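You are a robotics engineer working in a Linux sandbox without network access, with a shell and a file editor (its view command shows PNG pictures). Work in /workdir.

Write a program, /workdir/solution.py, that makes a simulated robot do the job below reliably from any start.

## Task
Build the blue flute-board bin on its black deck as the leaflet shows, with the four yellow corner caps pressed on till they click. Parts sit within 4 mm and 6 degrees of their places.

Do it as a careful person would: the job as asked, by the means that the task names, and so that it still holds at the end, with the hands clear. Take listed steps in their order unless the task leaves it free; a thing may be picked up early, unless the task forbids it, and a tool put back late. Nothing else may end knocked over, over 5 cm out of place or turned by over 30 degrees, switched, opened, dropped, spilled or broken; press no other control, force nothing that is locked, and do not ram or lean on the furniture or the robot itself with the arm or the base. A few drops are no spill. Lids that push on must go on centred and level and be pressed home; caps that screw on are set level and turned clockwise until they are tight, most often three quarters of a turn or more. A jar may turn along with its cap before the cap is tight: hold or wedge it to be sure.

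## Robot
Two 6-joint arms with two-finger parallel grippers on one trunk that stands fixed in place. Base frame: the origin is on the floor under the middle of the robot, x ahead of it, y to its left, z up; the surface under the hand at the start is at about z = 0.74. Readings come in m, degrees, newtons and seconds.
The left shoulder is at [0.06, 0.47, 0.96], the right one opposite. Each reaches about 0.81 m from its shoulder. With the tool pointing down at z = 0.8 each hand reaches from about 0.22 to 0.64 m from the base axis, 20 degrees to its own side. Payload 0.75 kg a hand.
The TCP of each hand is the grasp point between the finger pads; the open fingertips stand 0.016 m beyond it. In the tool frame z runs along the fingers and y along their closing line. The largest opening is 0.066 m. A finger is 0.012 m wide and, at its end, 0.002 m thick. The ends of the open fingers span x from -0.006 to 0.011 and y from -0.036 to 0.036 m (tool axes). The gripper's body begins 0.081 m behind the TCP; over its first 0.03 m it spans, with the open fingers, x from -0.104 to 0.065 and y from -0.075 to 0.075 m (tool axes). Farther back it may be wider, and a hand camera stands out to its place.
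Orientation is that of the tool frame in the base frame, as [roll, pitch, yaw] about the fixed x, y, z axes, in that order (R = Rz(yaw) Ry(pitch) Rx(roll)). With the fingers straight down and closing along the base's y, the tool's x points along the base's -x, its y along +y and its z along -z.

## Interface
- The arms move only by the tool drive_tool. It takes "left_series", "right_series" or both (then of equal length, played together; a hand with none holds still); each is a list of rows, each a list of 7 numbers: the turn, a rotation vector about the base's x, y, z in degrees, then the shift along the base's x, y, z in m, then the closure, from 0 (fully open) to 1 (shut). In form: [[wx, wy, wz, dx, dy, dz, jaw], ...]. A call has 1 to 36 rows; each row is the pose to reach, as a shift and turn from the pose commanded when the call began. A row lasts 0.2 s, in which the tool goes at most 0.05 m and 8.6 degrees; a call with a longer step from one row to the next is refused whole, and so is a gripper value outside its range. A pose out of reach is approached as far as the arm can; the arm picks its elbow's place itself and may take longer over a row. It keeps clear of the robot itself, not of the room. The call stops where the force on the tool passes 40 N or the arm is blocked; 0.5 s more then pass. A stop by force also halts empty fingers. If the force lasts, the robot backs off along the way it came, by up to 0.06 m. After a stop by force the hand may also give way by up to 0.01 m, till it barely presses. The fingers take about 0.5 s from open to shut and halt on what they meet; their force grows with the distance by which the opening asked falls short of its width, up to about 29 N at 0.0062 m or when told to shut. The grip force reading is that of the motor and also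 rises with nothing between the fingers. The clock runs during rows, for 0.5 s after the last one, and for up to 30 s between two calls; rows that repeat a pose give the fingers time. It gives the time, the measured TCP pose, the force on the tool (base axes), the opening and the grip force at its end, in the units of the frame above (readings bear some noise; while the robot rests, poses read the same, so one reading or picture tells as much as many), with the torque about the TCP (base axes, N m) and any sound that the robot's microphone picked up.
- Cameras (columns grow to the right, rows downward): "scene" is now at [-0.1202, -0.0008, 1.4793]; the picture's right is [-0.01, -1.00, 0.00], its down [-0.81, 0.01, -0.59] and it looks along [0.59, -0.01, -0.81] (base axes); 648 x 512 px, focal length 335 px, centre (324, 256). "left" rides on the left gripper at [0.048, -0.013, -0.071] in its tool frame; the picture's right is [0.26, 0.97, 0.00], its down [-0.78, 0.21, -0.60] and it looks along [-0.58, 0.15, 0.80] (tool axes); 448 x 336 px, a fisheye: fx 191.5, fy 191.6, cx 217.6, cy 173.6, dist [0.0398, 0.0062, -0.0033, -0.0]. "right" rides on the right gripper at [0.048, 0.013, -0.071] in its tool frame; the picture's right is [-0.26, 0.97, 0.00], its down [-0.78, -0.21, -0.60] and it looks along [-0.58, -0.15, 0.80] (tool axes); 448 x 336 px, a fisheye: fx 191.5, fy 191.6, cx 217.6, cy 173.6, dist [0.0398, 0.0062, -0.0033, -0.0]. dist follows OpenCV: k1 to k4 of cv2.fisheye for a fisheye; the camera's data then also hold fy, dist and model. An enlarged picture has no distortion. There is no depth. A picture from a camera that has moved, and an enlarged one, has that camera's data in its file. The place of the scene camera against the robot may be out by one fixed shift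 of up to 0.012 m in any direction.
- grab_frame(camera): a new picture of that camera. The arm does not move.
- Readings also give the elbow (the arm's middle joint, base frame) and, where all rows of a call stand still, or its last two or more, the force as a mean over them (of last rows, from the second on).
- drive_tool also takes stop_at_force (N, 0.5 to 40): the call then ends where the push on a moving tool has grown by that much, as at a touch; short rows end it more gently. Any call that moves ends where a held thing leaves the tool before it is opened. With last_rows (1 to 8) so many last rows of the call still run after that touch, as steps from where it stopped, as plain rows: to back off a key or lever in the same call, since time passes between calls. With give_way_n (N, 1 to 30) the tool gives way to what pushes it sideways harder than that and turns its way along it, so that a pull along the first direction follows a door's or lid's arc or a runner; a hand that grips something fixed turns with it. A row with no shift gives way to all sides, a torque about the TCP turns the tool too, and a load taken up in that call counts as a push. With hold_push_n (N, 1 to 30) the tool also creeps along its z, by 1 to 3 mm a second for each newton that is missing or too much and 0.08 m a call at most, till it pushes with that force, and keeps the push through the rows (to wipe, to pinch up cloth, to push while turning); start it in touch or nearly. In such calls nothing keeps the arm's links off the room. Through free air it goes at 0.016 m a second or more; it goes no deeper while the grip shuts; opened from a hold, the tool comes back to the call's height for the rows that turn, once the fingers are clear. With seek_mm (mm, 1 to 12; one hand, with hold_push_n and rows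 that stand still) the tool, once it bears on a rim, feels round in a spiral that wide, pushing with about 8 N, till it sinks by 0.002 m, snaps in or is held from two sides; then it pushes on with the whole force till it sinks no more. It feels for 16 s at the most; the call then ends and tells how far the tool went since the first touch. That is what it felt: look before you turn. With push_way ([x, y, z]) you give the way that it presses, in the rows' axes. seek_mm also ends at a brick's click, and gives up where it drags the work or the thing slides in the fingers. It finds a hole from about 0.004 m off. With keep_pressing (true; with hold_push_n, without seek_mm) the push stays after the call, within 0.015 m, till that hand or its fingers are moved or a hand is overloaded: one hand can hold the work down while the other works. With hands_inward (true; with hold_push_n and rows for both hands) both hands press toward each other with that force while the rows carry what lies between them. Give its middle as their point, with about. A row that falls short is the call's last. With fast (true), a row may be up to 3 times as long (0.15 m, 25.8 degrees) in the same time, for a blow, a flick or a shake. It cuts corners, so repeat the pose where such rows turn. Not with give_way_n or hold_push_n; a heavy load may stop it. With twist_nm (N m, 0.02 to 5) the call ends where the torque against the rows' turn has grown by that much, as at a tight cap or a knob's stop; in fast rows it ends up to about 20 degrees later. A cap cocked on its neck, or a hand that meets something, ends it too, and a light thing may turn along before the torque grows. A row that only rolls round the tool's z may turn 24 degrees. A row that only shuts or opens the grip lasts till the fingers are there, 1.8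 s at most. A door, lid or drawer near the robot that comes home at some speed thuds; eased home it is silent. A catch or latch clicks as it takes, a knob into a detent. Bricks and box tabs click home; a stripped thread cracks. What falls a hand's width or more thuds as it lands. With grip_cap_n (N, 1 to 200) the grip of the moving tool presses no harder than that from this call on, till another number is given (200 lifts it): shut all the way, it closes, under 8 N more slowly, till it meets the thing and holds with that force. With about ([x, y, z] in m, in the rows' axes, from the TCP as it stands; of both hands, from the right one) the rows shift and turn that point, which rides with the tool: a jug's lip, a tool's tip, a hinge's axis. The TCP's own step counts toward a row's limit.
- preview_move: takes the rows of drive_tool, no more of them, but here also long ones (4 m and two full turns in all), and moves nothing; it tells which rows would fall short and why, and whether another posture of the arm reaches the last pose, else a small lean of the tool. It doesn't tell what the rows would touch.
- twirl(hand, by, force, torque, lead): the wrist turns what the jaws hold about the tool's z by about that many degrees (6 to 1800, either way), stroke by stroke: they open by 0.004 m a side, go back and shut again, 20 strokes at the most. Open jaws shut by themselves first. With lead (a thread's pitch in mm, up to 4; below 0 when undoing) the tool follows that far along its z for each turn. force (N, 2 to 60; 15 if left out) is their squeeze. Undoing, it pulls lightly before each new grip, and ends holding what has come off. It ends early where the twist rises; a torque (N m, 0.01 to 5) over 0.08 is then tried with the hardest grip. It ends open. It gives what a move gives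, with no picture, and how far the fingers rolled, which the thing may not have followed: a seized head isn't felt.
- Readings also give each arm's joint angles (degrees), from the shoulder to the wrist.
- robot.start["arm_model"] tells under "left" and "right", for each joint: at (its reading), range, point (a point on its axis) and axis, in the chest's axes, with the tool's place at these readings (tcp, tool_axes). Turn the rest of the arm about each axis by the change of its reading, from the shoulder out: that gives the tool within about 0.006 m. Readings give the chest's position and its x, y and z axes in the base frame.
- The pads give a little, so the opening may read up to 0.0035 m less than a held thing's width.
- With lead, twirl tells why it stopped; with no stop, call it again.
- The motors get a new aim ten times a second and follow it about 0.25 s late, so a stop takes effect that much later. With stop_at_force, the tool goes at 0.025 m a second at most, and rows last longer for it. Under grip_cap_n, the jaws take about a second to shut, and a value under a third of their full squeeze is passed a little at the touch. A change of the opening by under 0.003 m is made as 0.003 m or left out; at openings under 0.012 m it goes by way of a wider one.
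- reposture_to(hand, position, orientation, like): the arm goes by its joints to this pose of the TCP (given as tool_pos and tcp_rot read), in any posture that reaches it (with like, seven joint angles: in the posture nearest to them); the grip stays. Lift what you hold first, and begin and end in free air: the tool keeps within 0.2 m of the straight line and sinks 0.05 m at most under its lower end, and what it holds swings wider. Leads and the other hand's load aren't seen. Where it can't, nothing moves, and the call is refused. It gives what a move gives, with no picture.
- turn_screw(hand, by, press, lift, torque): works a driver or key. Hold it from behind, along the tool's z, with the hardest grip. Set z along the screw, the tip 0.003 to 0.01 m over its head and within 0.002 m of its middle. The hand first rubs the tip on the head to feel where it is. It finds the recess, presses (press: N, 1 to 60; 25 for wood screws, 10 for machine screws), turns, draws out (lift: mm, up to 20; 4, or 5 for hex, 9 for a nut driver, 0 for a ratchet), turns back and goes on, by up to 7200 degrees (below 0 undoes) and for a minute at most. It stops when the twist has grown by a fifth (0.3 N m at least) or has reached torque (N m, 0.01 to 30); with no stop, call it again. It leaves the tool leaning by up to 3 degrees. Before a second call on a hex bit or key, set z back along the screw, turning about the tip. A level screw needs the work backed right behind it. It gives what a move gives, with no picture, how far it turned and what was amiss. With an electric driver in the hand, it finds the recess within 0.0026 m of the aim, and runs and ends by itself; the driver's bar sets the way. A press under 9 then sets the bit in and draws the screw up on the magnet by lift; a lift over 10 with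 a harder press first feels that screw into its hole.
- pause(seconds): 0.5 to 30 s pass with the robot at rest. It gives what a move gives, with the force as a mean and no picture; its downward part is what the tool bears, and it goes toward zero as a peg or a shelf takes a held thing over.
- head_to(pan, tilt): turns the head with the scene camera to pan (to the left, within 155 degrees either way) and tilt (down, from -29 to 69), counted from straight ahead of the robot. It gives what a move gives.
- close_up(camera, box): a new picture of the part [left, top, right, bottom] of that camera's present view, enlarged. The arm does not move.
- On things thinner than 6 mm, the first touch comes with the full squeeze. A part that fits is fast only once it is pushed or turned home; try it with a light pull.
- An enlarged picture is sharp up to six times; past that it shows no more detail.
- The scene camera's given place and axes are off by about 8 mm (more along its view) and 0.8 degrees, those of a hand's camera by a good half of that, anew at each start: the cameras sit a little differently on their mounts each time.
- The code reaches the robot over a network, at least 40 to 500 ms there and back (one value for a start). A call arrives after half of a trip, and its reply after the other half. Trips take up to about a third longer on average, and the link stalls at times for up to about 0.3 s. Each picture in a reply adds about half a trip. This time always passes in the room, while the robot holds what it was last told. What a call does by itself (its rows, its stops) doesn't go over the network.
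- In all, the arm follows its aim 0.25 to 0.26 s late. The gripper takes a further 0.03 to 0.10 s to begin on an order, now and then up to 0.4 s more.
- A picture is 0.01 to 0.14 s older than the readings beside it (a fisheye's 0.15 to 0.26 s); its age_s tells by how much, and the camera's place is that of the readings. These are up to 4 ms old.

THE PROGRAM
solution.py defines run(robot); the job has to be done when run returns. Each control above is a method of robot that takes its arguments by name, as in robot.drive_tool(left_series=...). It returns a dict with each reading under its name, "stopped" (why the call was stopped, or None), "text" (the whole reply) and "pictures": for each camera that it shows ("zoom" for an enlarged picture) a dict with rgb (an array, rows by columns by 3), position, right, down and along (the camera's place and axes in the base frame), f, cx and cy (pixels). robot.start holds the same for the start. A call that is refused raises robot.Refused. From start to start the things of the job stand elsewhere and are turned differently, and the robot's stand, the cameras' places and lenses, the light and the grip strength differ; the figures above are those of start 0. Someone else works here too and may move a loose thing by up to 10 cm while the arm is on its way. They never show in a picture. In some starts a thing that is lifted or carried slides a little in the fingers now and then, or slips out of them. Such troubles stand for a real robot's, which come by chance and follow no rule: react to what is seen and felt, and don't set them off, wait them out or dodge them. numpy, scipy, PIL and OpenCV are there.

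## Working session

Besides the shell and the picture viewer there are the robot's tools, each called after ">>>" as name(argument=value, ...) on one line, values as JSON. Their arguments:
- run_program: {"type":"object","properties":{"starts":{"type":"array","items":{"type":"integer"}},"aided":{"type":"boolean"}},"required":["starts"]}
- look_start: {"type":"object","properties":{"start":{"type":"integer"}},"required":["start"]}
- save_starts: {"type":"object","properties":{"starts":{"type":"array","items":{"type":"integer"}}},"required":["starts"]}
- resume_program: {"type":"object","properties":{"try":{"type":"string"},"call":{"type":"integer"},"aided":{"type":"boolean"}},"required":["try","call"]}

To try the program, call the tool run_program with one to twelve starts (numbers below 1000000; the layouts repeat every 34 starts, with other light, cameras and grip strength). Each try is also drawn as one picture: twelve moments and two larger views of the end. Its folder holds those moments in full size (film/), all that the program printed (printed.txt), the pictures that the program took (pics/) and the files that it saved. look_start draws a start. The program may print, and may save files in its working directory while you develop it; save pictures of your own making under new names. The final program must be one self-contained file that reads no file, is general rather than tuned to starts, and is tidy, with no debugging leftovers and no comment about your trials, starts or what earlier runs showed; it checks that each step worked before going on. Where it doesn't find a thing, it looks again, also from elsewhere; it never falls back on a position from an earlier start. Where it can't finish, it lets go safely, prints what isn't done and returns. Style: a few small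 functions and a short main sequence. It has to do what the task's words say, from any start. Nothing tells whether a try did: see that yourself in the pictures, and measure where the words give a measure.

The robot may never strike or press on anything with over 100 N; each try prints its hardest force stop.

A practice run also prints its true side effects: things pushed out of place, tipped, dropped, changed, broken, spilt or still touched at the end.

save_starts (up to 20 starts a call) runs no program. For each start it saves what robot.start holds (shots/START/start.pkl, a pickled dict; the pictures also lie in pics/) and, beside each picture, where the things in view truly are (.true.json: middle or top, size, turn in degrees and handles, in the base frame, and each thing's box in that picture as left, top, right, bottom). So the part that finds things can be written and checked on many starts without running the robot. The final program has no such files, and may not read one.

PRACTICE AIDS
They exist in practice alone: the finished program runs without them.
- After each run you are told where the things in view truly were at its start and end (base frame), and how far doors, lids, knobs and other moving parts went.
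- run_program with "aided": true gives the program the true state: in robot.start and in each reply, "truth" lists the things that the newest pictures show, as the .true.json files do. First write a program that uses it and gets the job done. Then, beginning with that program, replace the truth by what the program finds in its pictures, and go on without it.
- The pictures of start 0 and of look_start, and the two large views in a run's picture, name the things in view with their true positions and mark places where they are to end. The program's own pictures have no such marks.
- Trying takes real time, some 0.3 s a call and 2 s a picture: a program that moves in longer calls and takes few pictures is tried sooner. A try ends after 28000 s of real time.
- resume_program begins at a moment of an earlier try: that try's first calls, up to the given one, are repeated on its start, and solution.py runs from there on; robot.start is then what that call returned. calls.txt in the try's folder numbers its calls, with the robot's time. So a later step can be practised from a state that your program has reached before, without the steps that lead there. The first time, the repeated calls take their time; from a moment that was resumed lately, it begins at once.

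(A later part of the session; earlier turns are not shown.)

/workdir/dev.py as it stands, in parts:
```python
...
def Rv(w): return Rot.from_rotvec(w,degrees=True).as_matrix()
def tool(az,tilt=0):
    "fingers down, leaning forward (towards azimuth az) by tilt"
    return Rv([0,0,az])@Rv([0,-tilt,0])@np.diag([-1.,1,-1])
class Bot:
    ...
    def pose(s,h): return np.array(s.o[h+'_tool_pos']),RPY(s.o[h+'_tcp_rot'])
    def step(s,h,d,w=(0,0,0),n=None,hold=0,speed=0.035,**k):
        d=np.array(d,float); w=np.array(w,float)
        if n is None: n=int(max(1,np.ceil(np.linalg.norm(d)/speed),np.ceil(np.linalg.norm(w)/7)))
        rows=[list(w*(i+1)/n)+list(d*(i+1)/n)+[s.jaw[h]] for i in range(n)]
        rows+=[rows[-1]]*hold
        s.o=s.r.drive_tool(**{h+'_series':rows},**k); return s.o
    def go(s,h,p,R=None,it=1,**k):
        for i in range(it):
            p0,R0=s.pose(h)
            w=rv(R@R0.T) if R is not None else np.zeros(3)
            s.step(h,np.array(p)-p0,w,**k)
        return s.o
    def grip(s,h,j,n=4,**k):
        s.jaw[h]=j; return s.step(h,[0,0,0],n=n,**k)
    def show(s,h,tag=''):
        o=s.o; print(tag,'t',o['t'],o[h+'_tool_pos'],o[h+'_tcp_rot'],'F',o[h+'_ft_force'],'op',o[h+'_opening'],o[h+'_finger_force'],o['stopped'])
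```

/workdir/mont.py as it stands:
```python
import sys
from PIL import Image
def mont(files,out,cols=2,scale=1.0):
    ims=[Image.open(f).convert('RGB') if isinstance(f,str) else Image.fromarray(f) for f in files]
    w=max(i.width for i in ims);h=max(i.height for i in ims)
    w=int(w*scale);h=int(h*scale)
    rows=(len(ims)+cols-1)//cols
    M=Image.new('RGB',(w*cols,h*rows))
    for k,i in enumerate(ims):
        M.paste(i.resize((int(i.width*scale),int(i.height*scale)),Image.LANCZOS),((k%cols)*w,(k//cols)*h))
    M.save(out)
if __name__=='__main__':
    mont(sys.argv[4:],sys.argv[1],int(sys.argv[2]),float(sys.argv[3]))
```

View /workdir/v/a.png

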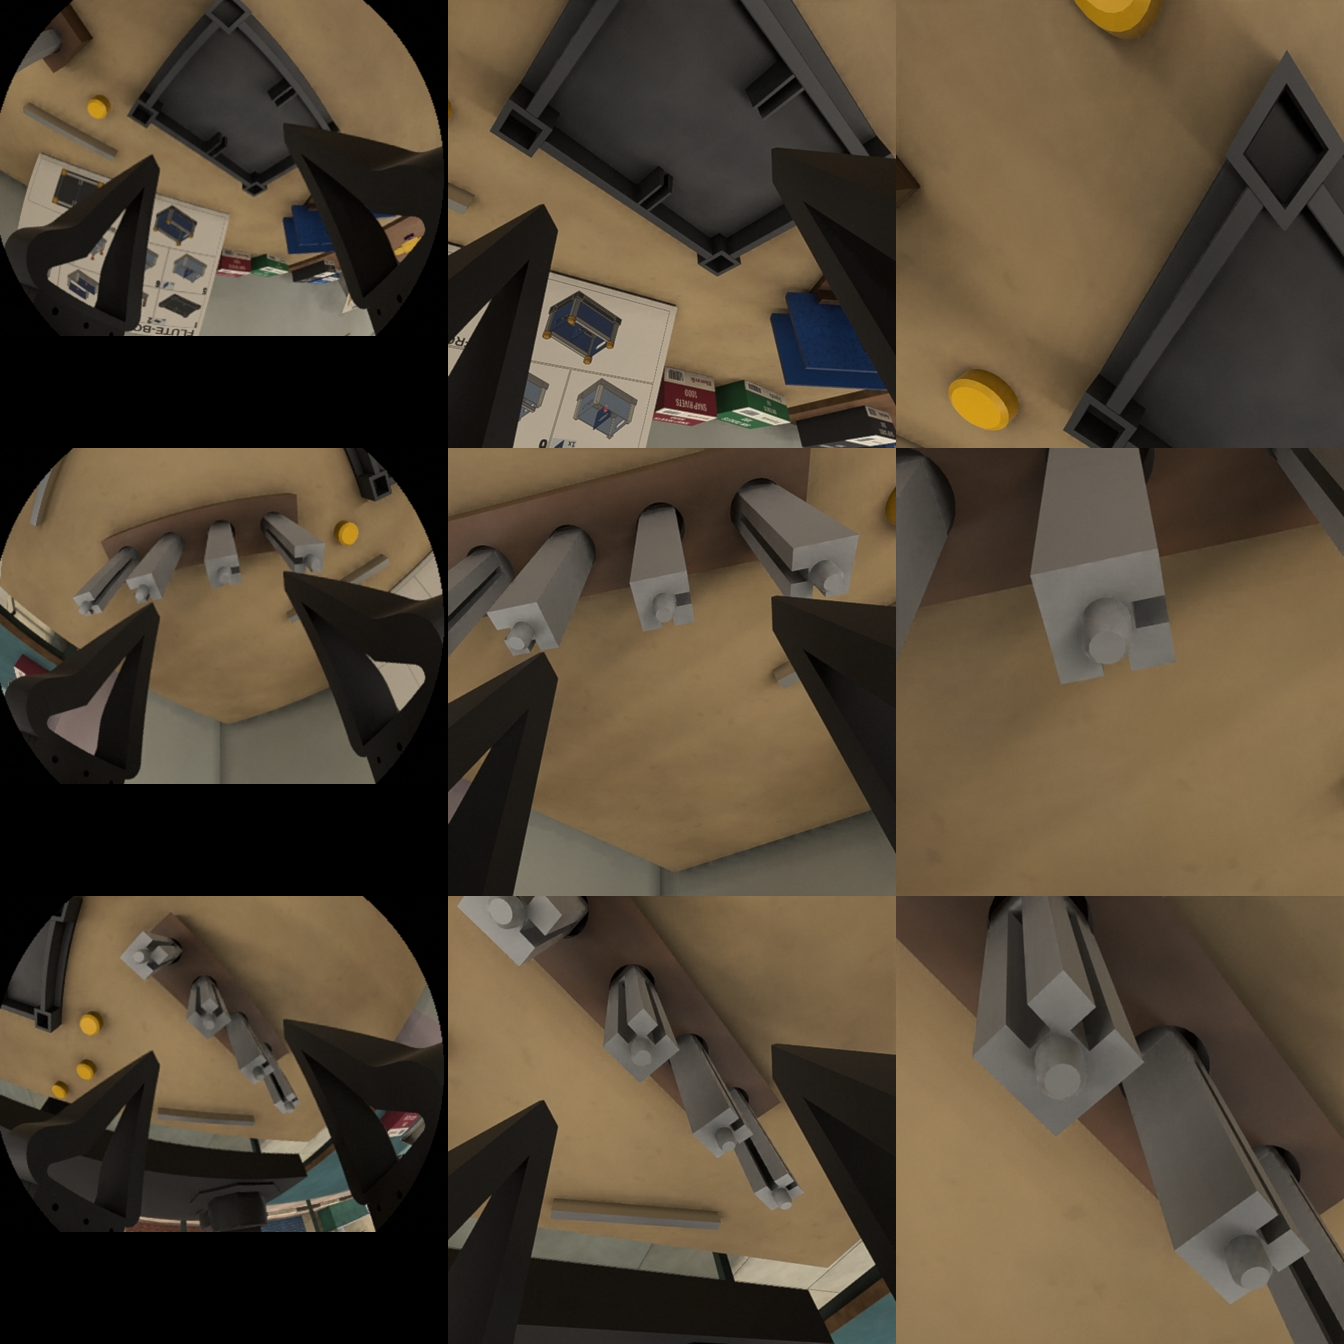

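```bash
cd /workdir; cat > exp1.py <<'EOF'
import sys,os,time
sys.path.insert(0,'/workdir')
from dev import *
def zoomat(robot,cam,pic,P,half):
    R=np.array([pic['right'],pic['down'],pic['along']]); q=R@(np.array(P)-pic['position'])
    if 'dist' in pic:
        r=np.hypot(q[0],q[1]); th=np.arctan2(r,q[2]); u=pic['f']*th*(1+.04*th*th)*q[:2]/r+[pic['cx'],pic['cy']]
    else: u=pic['f']*q[:2]/q[2]+[pic['cx'],pic['cy']]
    return robot.close_up(camera=cam,box=[int(u[0]-half),int(u[1]-half),int(u[0]+half),int(u[1]+half)])
def run(robot):
    b=Bot(robot); log=open('log.txt','w')
    def shot(h,zs):
        robot.pause(seconds=0.5)
        p=robot.grab_frame(camera=h)['pictures'][h]
        for P,half in zs: zoomat(robot,h,p,P,half)
    D=[0.449,0.019,0.755]
    b.go('left',[0.25,0.5,1.1]); b.go('right',[0.3,-0.45,1.05])
    shot('scene',[(D,50),([0.44,-0.3,0.8],50),([0.44,0.28,0.8],60)])
    for h,P,az,tilt in [('right',[0.45,-0.03,0.87],50,15),('right',[0.44,-0.06,0.85],0,0),('right',[0.40,-0.05,0.83],100,10),('right',[0.38,0.0,0.85],55,30),
                        ('left',[0.45,0.06,0.89],-45,10),('left',[0.42,0.1,0.84],-90,0),('left',[0.46,0.12,0.87],0,0)]:
        if h=='left' and az==-45: b.go('right',[0.3,-0.45,1.05])
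        p,_=b.pose(h); b.go(h,[p[0],p[1],max(p[2],0.93)]); b.go(h,[P[0],P[1],0.93],tool(az,tilt))
        b.go(h,P,tool(az,tilt)); print(b.o['text'],file=log)
        shot(h,[(D,100)])
    b.go('left',[0.4,0.2,0.98])
    for P,az,tilt in [([0.44,0.28,0.9],32,0),([0.36,0.22,0.88],32,30),([0.46,0.26,0.9],-58,0)]:
        b.go('left',P,tool(az,tilt)); shot('left',[([0.42,0.27,0.8],100)])
EOF
cp exp1.py solution.py
```

```text
(no output)
```

>>> run_program(starts=[2], aided=true)

```text
start 2: the program crashed; ended at 13 s after 13 calls; force stops 0; side effects: none; picture: runs/005_start2/film.png
truly, at the start (base frame, m): bin deck middle [0.449, 0.019, 0.754], turned 85.0 degrees; grooved corner post middle [0.48, -0.224, 0.806], turned -119.0 degrees; grooved corner post middle [0.454, -0.272, 0.806], turned -29.0 degrees; grooved corner post middle [0.427, -0.32, 0.806], turned -119.0 degrees; grooved corner post middle [0.4, -0.368, 0.806], turned -29.0 degrees; long bin wall middle [0.485, 0.31, 0.791], turned -58.0 degrees; edge channel middle [0.621, -0.188, 0.748], turned -91.0 degrees; long bin wall middle [0.527, 0.337, 0.791], turned -58.0 degrees; edge channel middle [0.241, -0.347, 0.748], turned 97.0 degrees; short bin wall middle [0.358, 0.23, 0.793], turned -58.0 degrees; short bin wall middle [0.401, 0.256, 0.793], turned -58.0 degrees; short bin wall middle [0.443, 0.283, 0.793], turned -58.0 degrees; corner cap middle [0.548, -0.147, 0.748], turned -173.0 degrees; corner cap middle [0.225, -0.071, 0.748], turned -163.0 degrees; corner cap middle [0.289, -0.131, 0.748], turned 161.0 degrees; corner cap middle [0.37, -0.141, 0.748], turned -24.0 degrees
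truly, at the end (base frame, m): bin deck middle [0.449, 0.019, 0.754], turned 85.0 degrees; grooved corner post middle [0.48, -0.224, 0.806], turned -119.0 degrees; grooved corner post middle [0.454, -0.272, 0.806], turned -29.0 degrees; grooved corner post middle [0.427, -0.32, 0.806], turned -119.0 degrees; grooved corner post middle [0.4, -0.368, 0.806], turned -29.0 degrees; long bin wall middle [0.485, 0.31, 0.791], turned -58.0 degrees; edge channel middle [0.621, -0.188, 0.748], turned -91.0 degrees; long bin wall middle [0.527, 0.337, 0.791], turned -58.0 degrees; edge channel middle [0.241, -0.347, 0.748], turned 97.0 degrees; short bin wall middle [0.358, 0.23, 0.793], turned -58.0 degrees; short bin wall middle [0.401, 0.256, 0.793], turned -58.0 degrees; short bin wall middle [0.443, 0.283, 0.793], turned -58.0 degrees; corner cap middle [0.548, -0.147, 0.748], turned -173.0 degrees; corner cap middle [0.225, -0.071, 0.748], turned -163.0 degrees; corner cap middle [0.289, -0.131, 0.748], turned 161.0 degrees; corner cap middle [0.37, -0.141, 0.748], turned -24.0 degrees
Traceback (most recent call last):
  File "solution.py", line 24, in run
    shot(h,[(D,100)])
    ~~~~^^^^^^^^^^^^^
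  File "solution.py", line 15, in shot
    for P,half in zs: zoomat(robot,h,p,P,half)
                      ~~~~~~^^^^^^^^^^^^^^^^^^
  File "solution.py", line 9, in zoomat
    return robot.close_up(camera=cam,box=[int(u[0]-half),int(u[1]-half),int(u[0]+half),int(u[1]+half)])
           ~~~~~~~~~~~~~~^^^^^^^^^^^^^^^^^^^^^^^^^^^^^^^^^^^^^^^^^^^^^^^^^^^^^^^^^^^^^^^^^^^^^^^^^^^^^^
Refused: -8 is not a number from 0 to 336
```

```bash
cd /workdir; d=$(ls -d runs/* | tail -1); ls $d/pics | grep png | tr '\n' ' '; python3 mont.py v/a.png 3 0.8 $(ls $d/pics/*zoom.png | tail -10)
```

```text
000_left.png 000_right.png 000_scene.png 005_scene.png 006_zoom.png 007_zoom.png 008_zoom.png 014_right.png 
```

View /workdir/v/a.png

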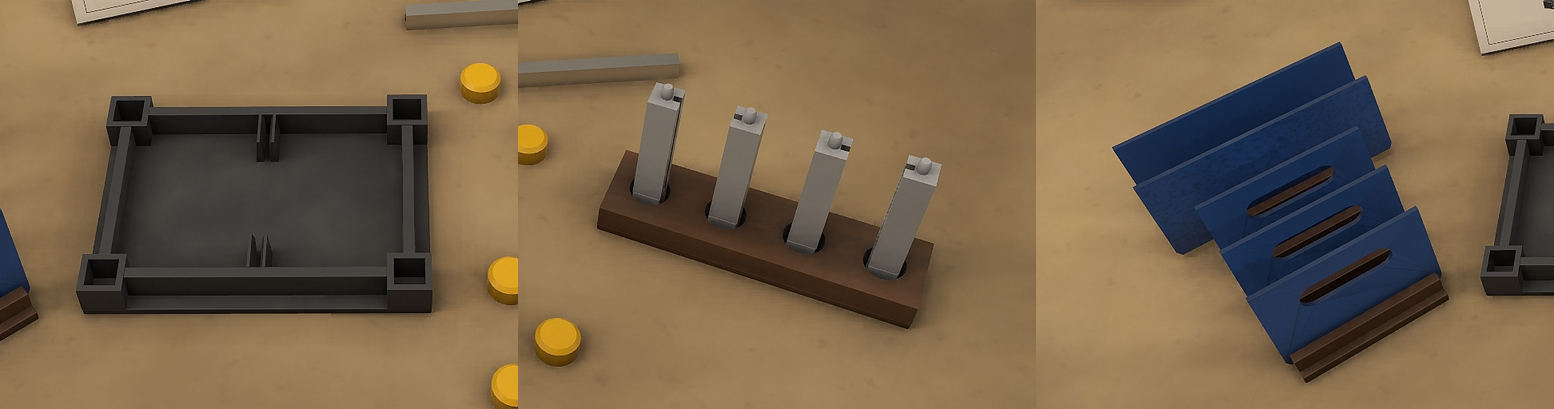

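```bash
cd /workdir; cat >> dev.py <<'EOF'
def zoomat(robot,cam,pic,P,half):
    R=np.array([pic['right'],pic['down'],pic['along']]); q=R@(np.array(P)-pic['position'])
    if 'dist' in pic:
        r=np.hypot(q[0],q[1]); th=np.arctan2(r,q[2]); u=pic['f']*th*(1+.04*th*th)*q[:2]/r+[pic['cx'],pic['cy']]
    else: u=pic['f']*q[:2]/q[2]+[pic['cx'],pic['cy']]
    H,W=pic['rgb'].shape[:2]; u=np.clip(u,half,[W-half,H-half])
    return robot.close_up(camera=cam,box=[int(u[0]-half),int(u[1]-half),int(u[0]+half),int(u[1]+half)])
EOF
cat > exp1.py <<'EOF'
import sys,os,time
sys.path.insert(0,'/workdir')
from dev import *
def run(robot):
    b=Bot(robot); log=open('log.txt','w')
    def shot(h,zs):
        robot.pause(seconds=0.5)
        p=robot.grab_frame(camera=h)['pictures'][h]
        for P,half in zs: zoomat(robot,h,p,P,half)
    D=[0.449,0.019,0.755]
    b.go('left',[0.25,0.5,1.1]); b.go('right',[0.3,-0.45,1.05])
    shot('scene',[(D,50),([0.44,-0.3,0.8],50),([0.44,0.28,0.8],60)])
    for h,P,az,tilt in [('right',[0.45,-0.03,0.87],50,15),('right',[0.48,-0.06,0.85],0,10),('right',[0.40,-0.02,0.83],100,10),('right',[0.40,0.0,0.85],55,30),
                        ('left',[0.45,0.06,0.89],-45,10),('left',[0.42,0.05,0.84],-90,0),('left',[0.48,0.10,0.87],0,10)]:
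        if h=='left' and az==-45: b.go('right',[0.3,-0.45,1.05])
        p,_=b.pose(h); b.go(h,[p[0],p[1],max(p[2],0.93)]); b.go(h,[P[0],P[1],0.93],tool(az,tilt))
        b.go(h,P,tool(az,tilt)); print(b.o['text'],file=log)
        shot(h,[(D,100)])
    b.go('left',[0.4,0.2,0.98])
    for P,az,tilt in [([0.44,0.28,0.9],32,0),([0.36,0.22,0.88],32,30),([0.46,0.26,0.9],-58,0)]:
        b.go('left',P,tool(az,tilt)); shot('left',[([0.42,0.27,0.8],100)])
    b.go('left',[0.35,0.2,1.0]); b.go('left',[0.33,0.07,0.93],tool(-70,70)); b.show('left')
    h='right'
    for P,az in [([0.454,-0.272,0.845],-29),([0.289,-0.131,0.762],50),([0.241,-0.347,0.762],97)]:
        b.go(h,[P[0],P[1],0.95],tool(az)); b.go(h,np.array(P)+[0,0,0.04],tool(az),it=2);  shot(h,[(P,70)])
        b.go(h,P,tool(az)); b.show(h); shot(h,[(P,70)])
        b.grip(h,1); b.show(h); shot(h,[(P,70)])
        b.go(h,[P[0],P[1],1.0],tool(az)); b.show(h); shot(h,[(b.pose(h)[0],70)])
        for a2,t2 in [(60,0),(60,35)]:
            b.go(h,[0.36,-0.12,1.05],tool(a2,t2)); b.show(h)
            p,R=b.pose(h); q=p+R[:,2]*(0.08 if P[2]>0.8 else 0)
            shot('left',[(q,25 if P[2]<0.8 else 40)]); shot('scene',[(q,40)])
        b.go(h,[P[0],P[1],1.0],tool(az)); b.go(h,np.array(P)+[0,0,0.04],tool(az),it=2); b.go(h,P,tool(az),stop_at_force=15); b.show(h); b.grip(h,0); b.go(h,[P[0],P[1],0.95])
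EOF
cp exp1.py solution.py
```

```text
(no output)
```

>>> run_program(starts=[2], aided=true)

```text
start 2: the program ran to its end; ended at 170 s after 179 calls; force stops 0; side effects: none; picture: runs/006_start2/film.png
truly, at the start (base frame, m): bin deck middle [0.449, 0.019, 0.754], turned 85.0 degrees; grooved corner post middle [0.48, -0.224, 0.806], turned -119.0 degrees; grooved corner post middle [0.454, -0.272, 0.806], turned -29.0 degrees; grooved corner post middle [0.427, -0.32, 0.806], turned -119.0 degrees; grooved corner post middle [0.4, -0.368, 0.806], turned -29.0 degrees; long bin wall middle [0.485, 0.31, 0.791], turned -58.0 degrees; edge channel middle [0.621, -0.188, 0.748], turned -91.0 degrees; long bin wall middle [0.527, 0.337, 0.791], turned -58.0 degrees; edge channel middle [0.241, -0.347, 0.748], turned 97.0 degrees; short bin wall middle [0.358, 0.23, 0.793], turned -58.0 degrees; short bin wall middle [0.401, 0.256, 0.793], turned -58.0 degrees; short bin wall middle [0.443, 0.283, 0.793], turned -58.0 degrees; corner cap middle [0.548, -0.147, 0.748], turned -173.0 degrees; corner cap middle [0.225, -0.071, 0.748], turned -163.0 degrees; corner cap middle [0.289, -0.131, 0.748], turned 161.0 degrees; corner cap middle [0.37, -0.141, 0.748], turned -24.0 degrees
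truly, at the end (base frame, m): bin deck middle [0.449, 0.019, 0.754], turned 85.0 degrees; grooved corner post middle [0.492, -0.201, 0.799], turned -119.0 degrees; grooved corner post middle [0.454, -0.273, 0.806], turned -27.0 degrees; grooved corner post middle [0.425, -0.324, 0.806], turned -118.0 degrees; grooved corner post middle [0.398, -0.372, 0.806], turned -29.0 degrees; long bin wall middle [0.485, 0.31, 0.791], turned -58.0 degrees; edge channel middle [0.621, -0.188, 0.748], turned -91.0 degrees; long bin wall middle [0.527, 0.337, 0.791], turned -58.0 degrees; edge channel middle [0.241, -0.347, 0.748], turned 101.0 degrees; short bin wall middle [0.358, 0.23, 0.793], turned -58.0 degrees; short bin wall middle [0.401, 0.256, 0.793], turned -58.0 degrees; short bin wall middle [0.443, 0.283, 0.793], turned -58.0 degrees; corner cap middle [0.548, -0.147, 0.748], turned -173.0 degrees; corner cap middle [0.225, -0.071, 0.748], turned -163.0 degrees; corner cap middle [0.283, -0.127, 0.748], turned 159.0 degrees; corner cap middle [0.37, -0.141, 0.748], turned -24.0 degrees
 t 70.0 [0.3316, 0.0691, 0.9473] [178.8, 71.7, 109.9] F [1.4, -1.9, 5.1] op 0.0661 0.1 None
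 t 77.2 [0.4543, -0.2707, 0.8488] [179.9, 0.0, 150.9] F [2.7, 0.7, 4.6] op 0.0661 0.0 None
 t 80.2 [0.4545, -0.2714, 0.8469] [180.0, 0.2, 151.0] F [1.2, 0.7, 6.7] op 0.019 28.9 None
 t 83.0 [0.4533, -0.2724, 0.9789] [-178.1, -1.3, 150.8] F [-0.8, -1.0, -6.2] op 0.019 29.0 None
 t 87.4 [0.3634, -0.1207, 1.0655] [177.5, 0.4, -120.6] F [-11.3, -13.3, -8.7] op 0.019 29.3 None
 t 91.5 [0.3597, -0.1159, 1.041] [-179.9, 33.5, -119.2] F [8.1, 9.6, 2.7] op 0.019 28.7 None
 t 101.6 [0.4541, -0.2734, 0.847] [179.8, -0.1, 150.9] F [2.8, 2.5, 8.6] op 0.019 28.5 None
 t 112.2 [0.2882, -0.1299, 0.7614] [-179.9, 0.1, -130.0] F [-0.5, -1.6, 4.1] op 0.0661 0.0 None
 t 115.3 [0.2874, -0.1295, 0.7592] [-179.9, 0.0, -130.0] F [-3.1, -2.5, 6.2] op 0.0286 29.3 None
 t 118.6 [0.2889, -0.1306, 0.9833] [-179.5, -2.0, -130.2] F [-1.4, -0.3, -7.9] op 0.0286 28.6 None
 t 121.0 [0.3616, -0.1204, 1.0635] [179.3, 1.7, -119.8] F [-9.6, -11.7, -7.8] op 0.0286 29.4 None
 t 125.0 [0.3616, -0.1158, 1.042] [179.7, 33.4, -120.2] F [8.3, 9.9, 2.7] op 0.0286 28.9 None
 t 133.8 [0.2891, -0.1309, 0.7624] [-179.9, -0.3, -130.1] F [1.4, 3.4, 4.3] op 0.0286 28.9 None
 t 143.7 [0.2432, -0.3458, 0.7659] [-179.7, 0.1, -83.0] F [2.2, 1.0, 4.1] op 0.0661 0.1 None
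 t 146.7 [0.2431, -0.3462, 0.7649] [-179.7, 0.0, -83.1] F [-0.8, 0.5, 7.8] op 0.0115 29.2 None
 t 149.9 [0.2378, -0.3482, 0.99] [178.8, -0.9, -83.2] F [0.6, 0.1, -7.1] op 0.0115 29.2 None
 t 153.3 [0.3606, -0.1208, 1.0514] [-179.1, -0.2, -119.4] F [-9.5, -11.9, -7.3] op 0.0115 28.9 None
 t 157.8 [0.3626, -0.1152, 1.0409] [179.8, 33.7, -120.4] F [9.5, 10.4, 2.3] op 0.0115 29.0 None
 t 167.1 [0.2398, -0.3467, 0.7652] [179.8, 0.0, -82.9] F [-7.8, -4.3, 13.5] op 0.0112 28.9 None
```

```bash
cd /workdir; d=$(ls -d runs/* | tail -1); ls $d/pics | grep png | tr '\n' ' '; python3 mont.py v/a.png 4 0.75 $(ls $d/pics/*zoom.png | tail -n +4 | head -10);  python3 mont.py v/b.png 4 0.6 $(ls $d/pics/*zoom.png | tail -n +14)
```

```text
000_left.png 000_right.png 000_scene.png 005_scene.png 006_zoom.png 007_zoom.png 008_zoom.png 014_right.png 015_zoom.png 021_right.png 022_zoom.png 028_right.png 029_zoom.png 035_right.png 036_zoom.png 044_left.png 045_zoom.png 051_left.png 052_zoom.png 058_left.png 059_zoom.png 064_left.png 065_zoom.png 068_left.png 069_zoom.png 073_left.png 074_zoom.png 083_right.png 084_zoom.png 087_right.png 088_zoom.png 092_right.png 093_zoom.png 096_right.png 097_zoom.png 101_left.png 102_zoom.png 104_scene.png 105_zoom.png 108_left.png 109_zoom.png 111_scene.png 112_zoom.png 126_right.png 127_zoom.png 130_right.png 131_zoom.png 134_right.png 135_zoom.png 139_right.png 140_zoom.png 143_left.png 144_zoom.png 146_scene.png 147_zoom.png 150_left.png 151_zoom.png 153_scene.png 154_zoom.png 167_right.png 168_zoom.png 171_right.png 172_zoom.png 175_right.png 176_zoom.png 180_right.png 181_zoom.png 184_left.png 185_zoom.png 187_scene.png 188_zoom.png 191_left.png 192_zoom.png 194_scene.png 195_zoom.png 
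```

View /workdir/v/a.png

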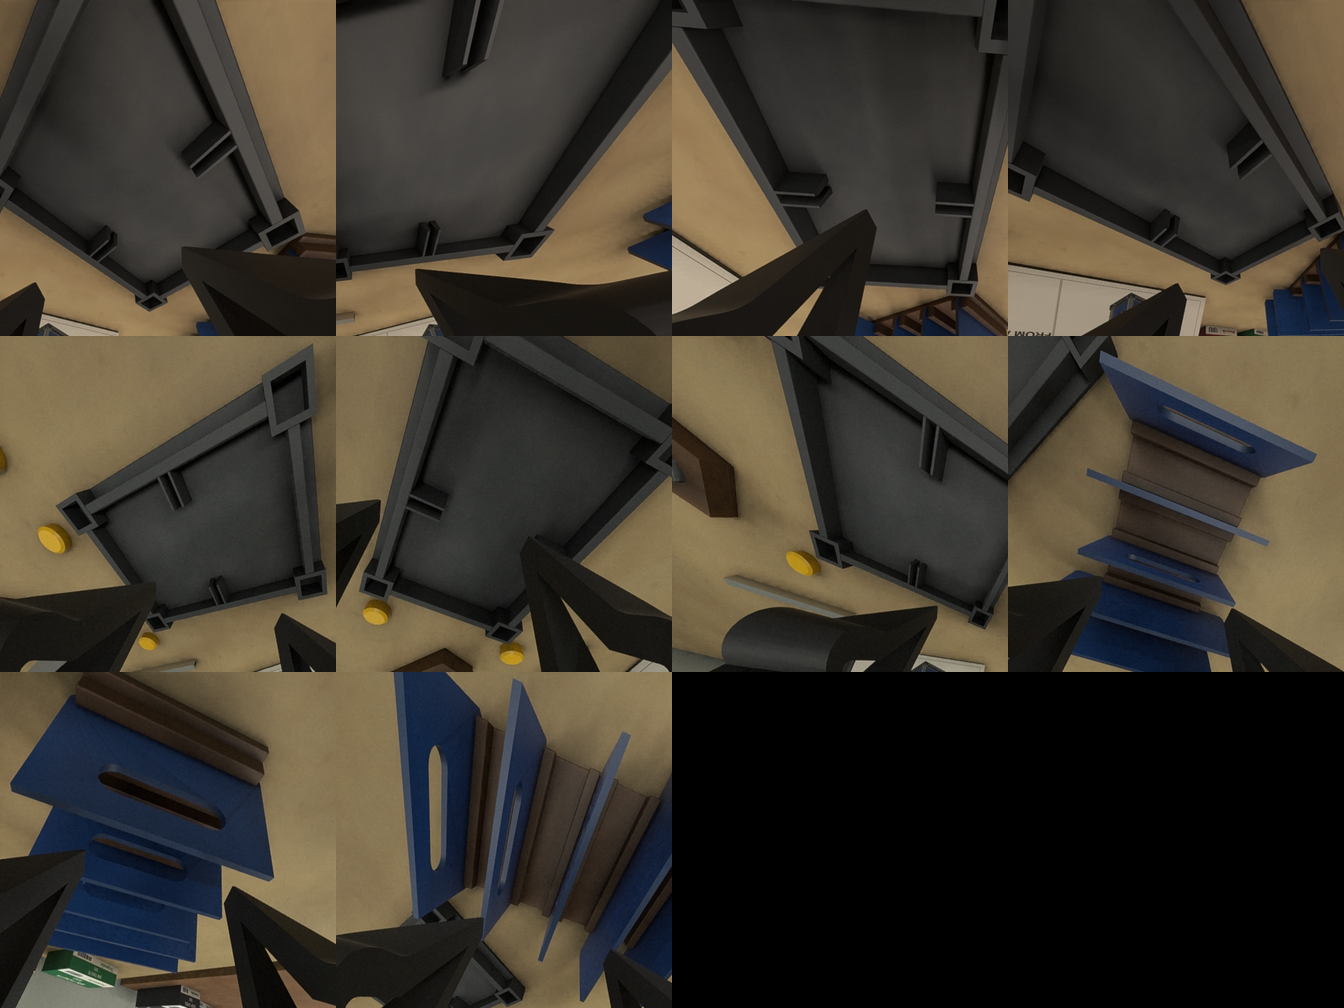

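View /workdir/v/b.png

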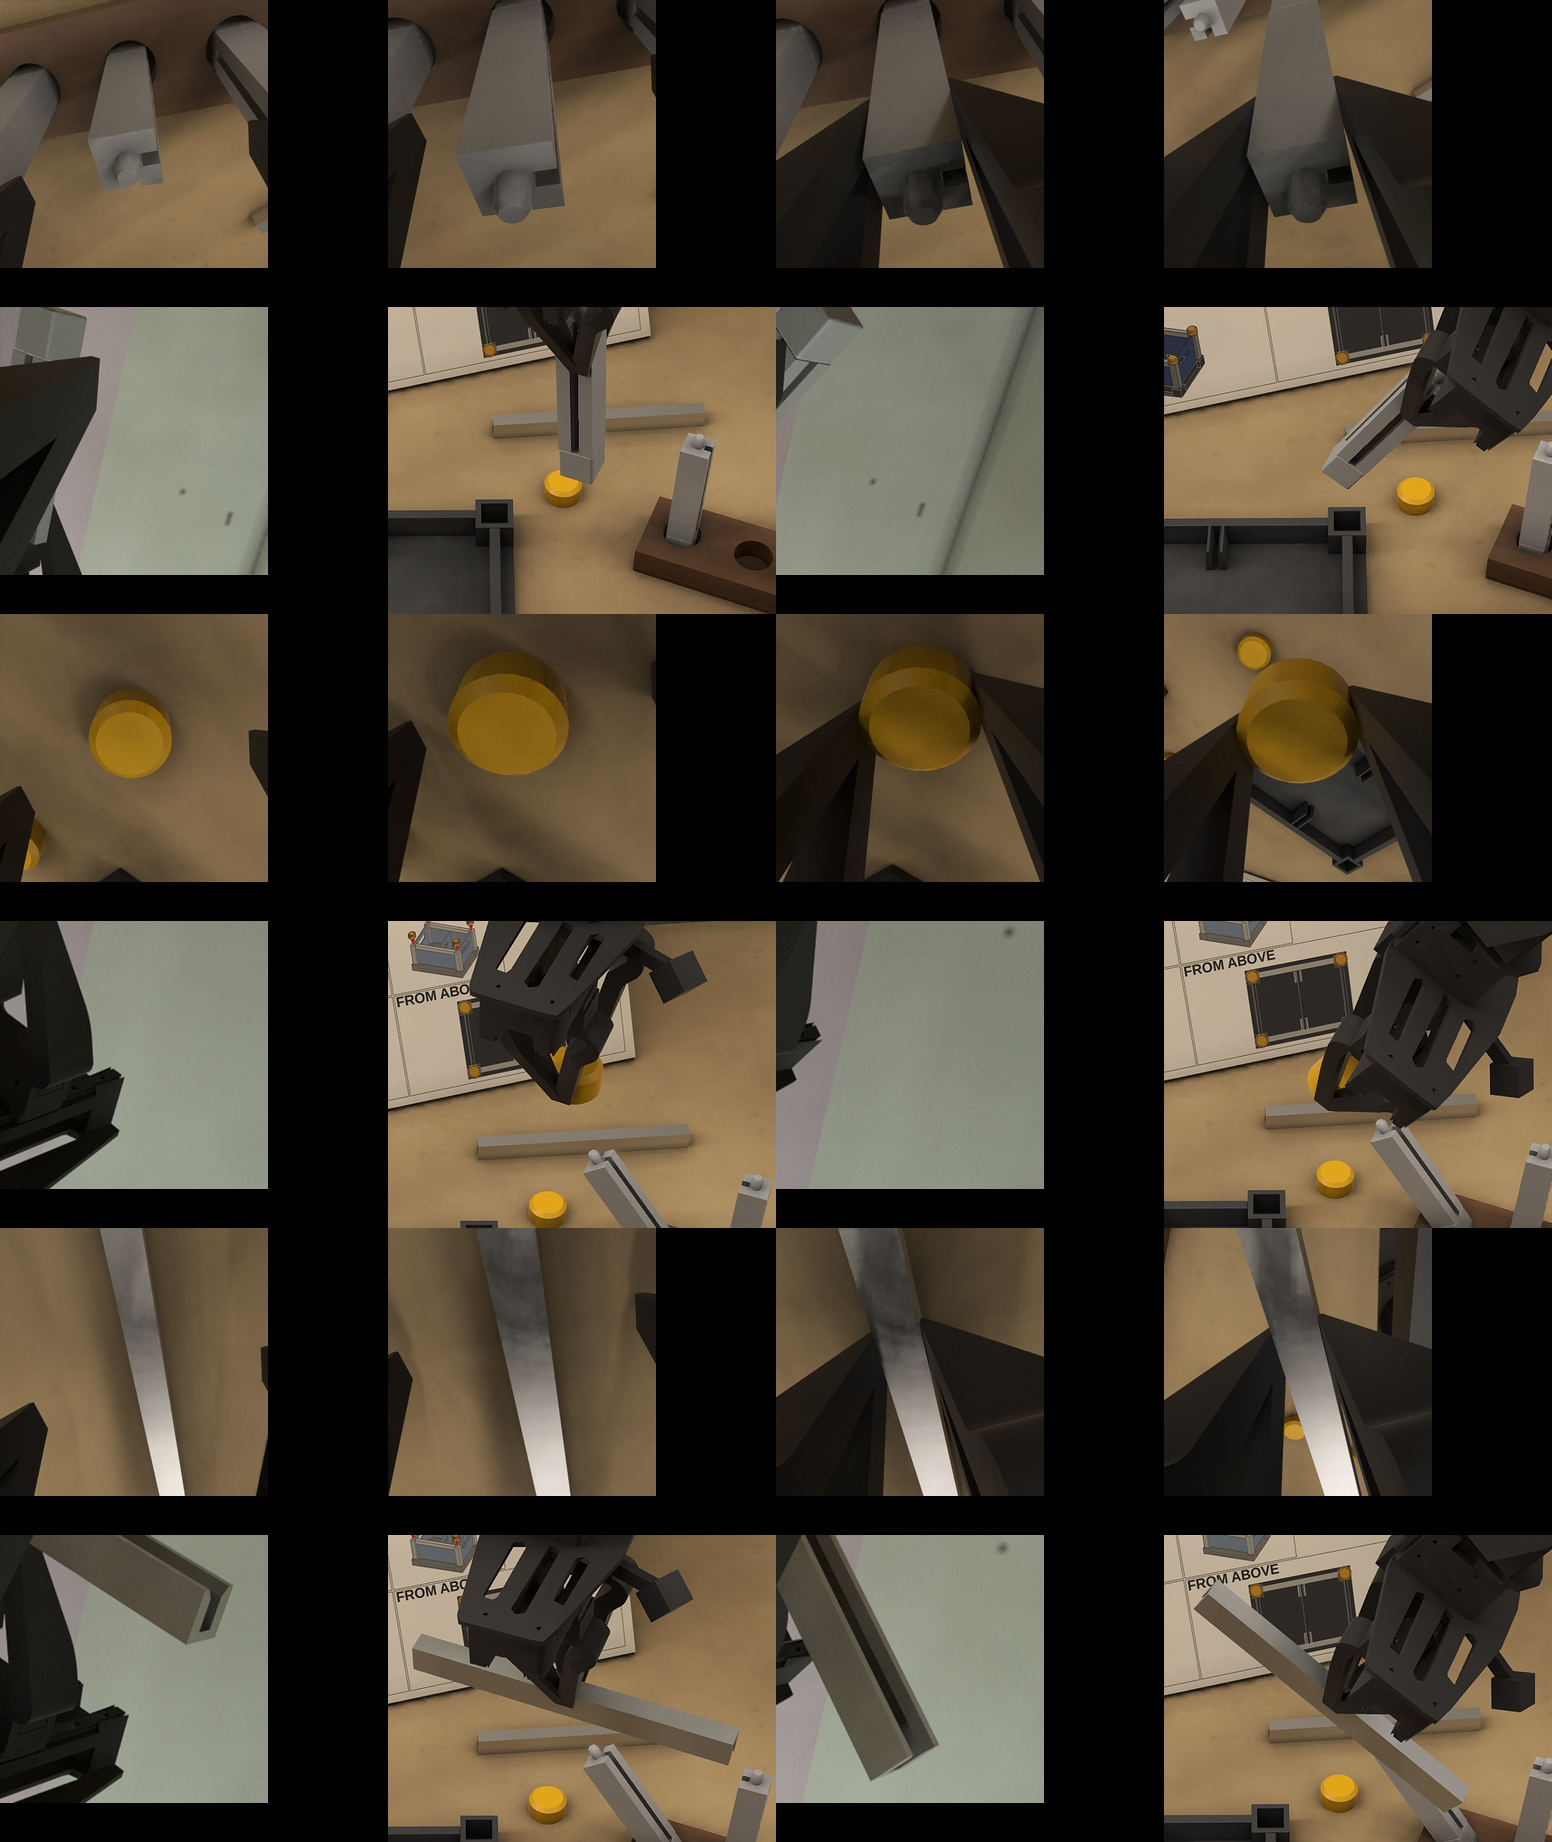

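```bash
cd /workdir; python3 -c "
from PIL import Image
import numpy as np
from mont import mont
d='runs/006_start2/pics/'
def c(f,box,s): 
    i=Image.open(d+f).convert('RGB').crop(box); return np.array(i.resize((int(i.width*s),int(i.height*s)),Image.BICUBIC))
mont([c('105_zoom.png',(240,160,400,320),3),c('109_zoom.png',(0,0,160,160),3),c('185_zoom.png',(260,40,420,200),3),c('006_zoom.png',(280,110,400,230),4),c('015_zoom.png',(220,130,420,330),2.4),c('074_zoom.png',(60,0,448,448),1.07)],'v/a.png',3)
"
```

```text
(no output)
```

View /workdir/v/a.png

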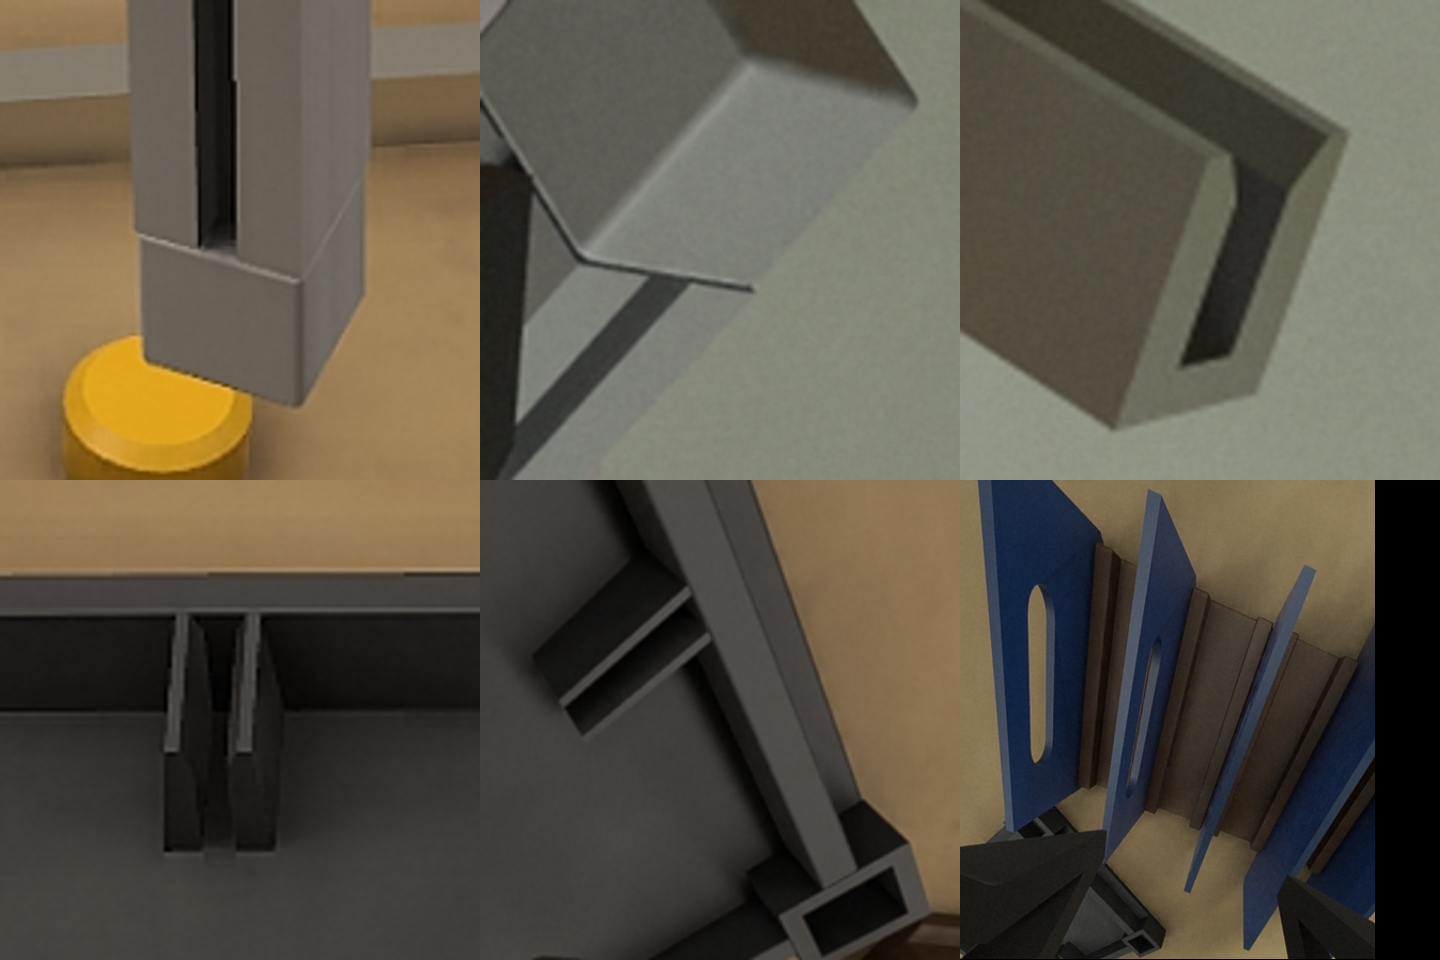

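```bash
cd /workdir; cat > solution.py <<'EOF'
import sys,os,time
sys.path.insert(0,'/workdir')
from dev import *
def run(robot):
    b=Bot(robot)
    b.go('right',[0.3,-0.45,1.05]); h='left'
    D=np.array([0.461,0.038,0.]); yaw=-4
    Rd=Rv([0,0,yaw]); P=D+Rd@[-0.04,0.07,0.772]
    b.go(h,P+[0,0,0.15],tool(yaw)); b.jaw[h]=0.5; b.go(h,P+[0,0,0.05],tool(yaw),it=2); b.go(h,P,tool(yaw),stop_at_force=15); b.show(h)
    b.grip(h,1); b.show(h)
    robot.grab_frame(camera='scene')
    b.step(h,[-0.03,0.09,0.0],[0,0,-40],n=14); b.show(h)
    robot.grab_frame(camera='scene')
    b.grip(h,0.5); b.step(h,[0,0,0.2]); b.go(h,[0.25,0.5,1.1])
    o=robot.grab_frame(camera='scene')
    print([t for t in o['truth'] if 'deck' in t['name']] if isinstance(o['truth'],list) else o['truth'])
    p=o['pictures']['scene']
    zoomat(robot,'scene',p,[0.7,0.03,0.85],70)
EOF
```

```text
(no output)
```

>>> run_program(starts=[3], aided=true)

```text
start 3: the program ran to its end; ended at 22 s after 14 calls; force stops 0; side effects: none; picture: runs/007_start3/film.png
truly, at the start (base frame, m): bin deck middle [0.461, 0.038, 0.754], turned -4.0 degrees; grooved corner post middle [0.59, -0.194, 0.806], turned -89.0 degrees; grooved corner post middle [0.591, -0.249, 0.806], turned 1.0 degrees; grooved corner post middle [0.593, -0.304, 0.806], turned -89.0 degrees; grooved corner post middle [0.594, -0.359, 0.806], turned 1.0 degrees; long bin wall middle [0.479, 0.308, 0.791], turned -100.0 degrees; edge channel middle [0.491, -0.316, 0.748], turned 84.0 degrees; long bin wall middle [0.528, 0.299, 0.791], turned -100.0 degrees; edge channel middle [0.555, -0.488, 0.748], turned -29.0 degrees; short bin wall middle [0.331, 0.334, 0.793], turned -100.0 degrees; short bin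 wall middle [0.381, 0.325, 0.793], turned -100.0 degrees; short bin wall middle [0.43, 0.317, 0.793], turned -100.0 degrees; corner cap middle [0.255, 0.087, 0.748], turned -88.0 degrees; corner cap middle [0.262, -0.043, 0.748], turned 177.0 degrees; corner cap middle [0.383, -0.186, 0.748], turned 84.0 degrees; corner cap middle [0.512, -0.101, 0.748], turned -179.0 degrees
truly, at the end (base frame, m): bin deck middle [0.377, 0.117, 0.754], turned -43.0 degrees; grooved corner post middle [0.59, -0.194, 0.806], turned -89.0 degrees; grooved corner post middle [0.591, -0.249, 0.806], turned 1.0 degrees; grooved corner post middle [0.593, -0.304, 0.806], turned -89.0 degrees; grooved corner post middle [0.594, -0.359, 0.806], turned 1.0 degrees; long bin wall middle [0.479, 0.308, 0.791], turned -100.0 degrees; edge channel middle [0.491, -0.316, 0.748], turned 84.0 degrees; long bin wall middle [0.528, 0.299, 0.791], turned -100.0 degrees; edge channel middle [0.555, -0.488, 0.748], turned -29.0 degrees; short bin wall middle [0.331, 0.334, 0.793], turned -100.0 degrees; short bin wall middle [0.381, 0.325, 0.793], turned -100.0 degrees; short bin wall middle [0.43, 0.317, 0.793], turned -100.0 degrees; corner cap middle [0.229, 0.111, 0.748], turned -48.0 degrees; corner cap middle [0.262, -0.043, 0.748], turned 177.0 degrees; corner cap middle [0.383, -0.186, 0.748], turned 84.0 degrees; corner cap middle [0.512, -0.101, 0.748], turned -179.0 degrees
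 t 8.5 [0.4265, 0.1116, 0.7717] [179.7, 0.0, 176.2] F [3.6, -1.9, 5.2] op 0.033 0.0 None
 t 10.1 [0.4266, 0.1114, 0.7709] [179.8, 0.2, 176.5] F [8.2, -7.0, 9.1] op 0.0077 33.2 None
 t 13.9 [0.3957, 0.1975, 0.7691] [-179.7, 0.2, 137.7] F [10.6, -10.1, 4.6] op 0.0078 33.4 None
[{'name': 'bin deck', 'centre': [0.377, 0.117, 0.754], 'size': [0.229, 0.169, 0.028], 'yaw': -43.0, 'tilt': 0, 'foot_top_z': [0.74, 0.768]}]
```

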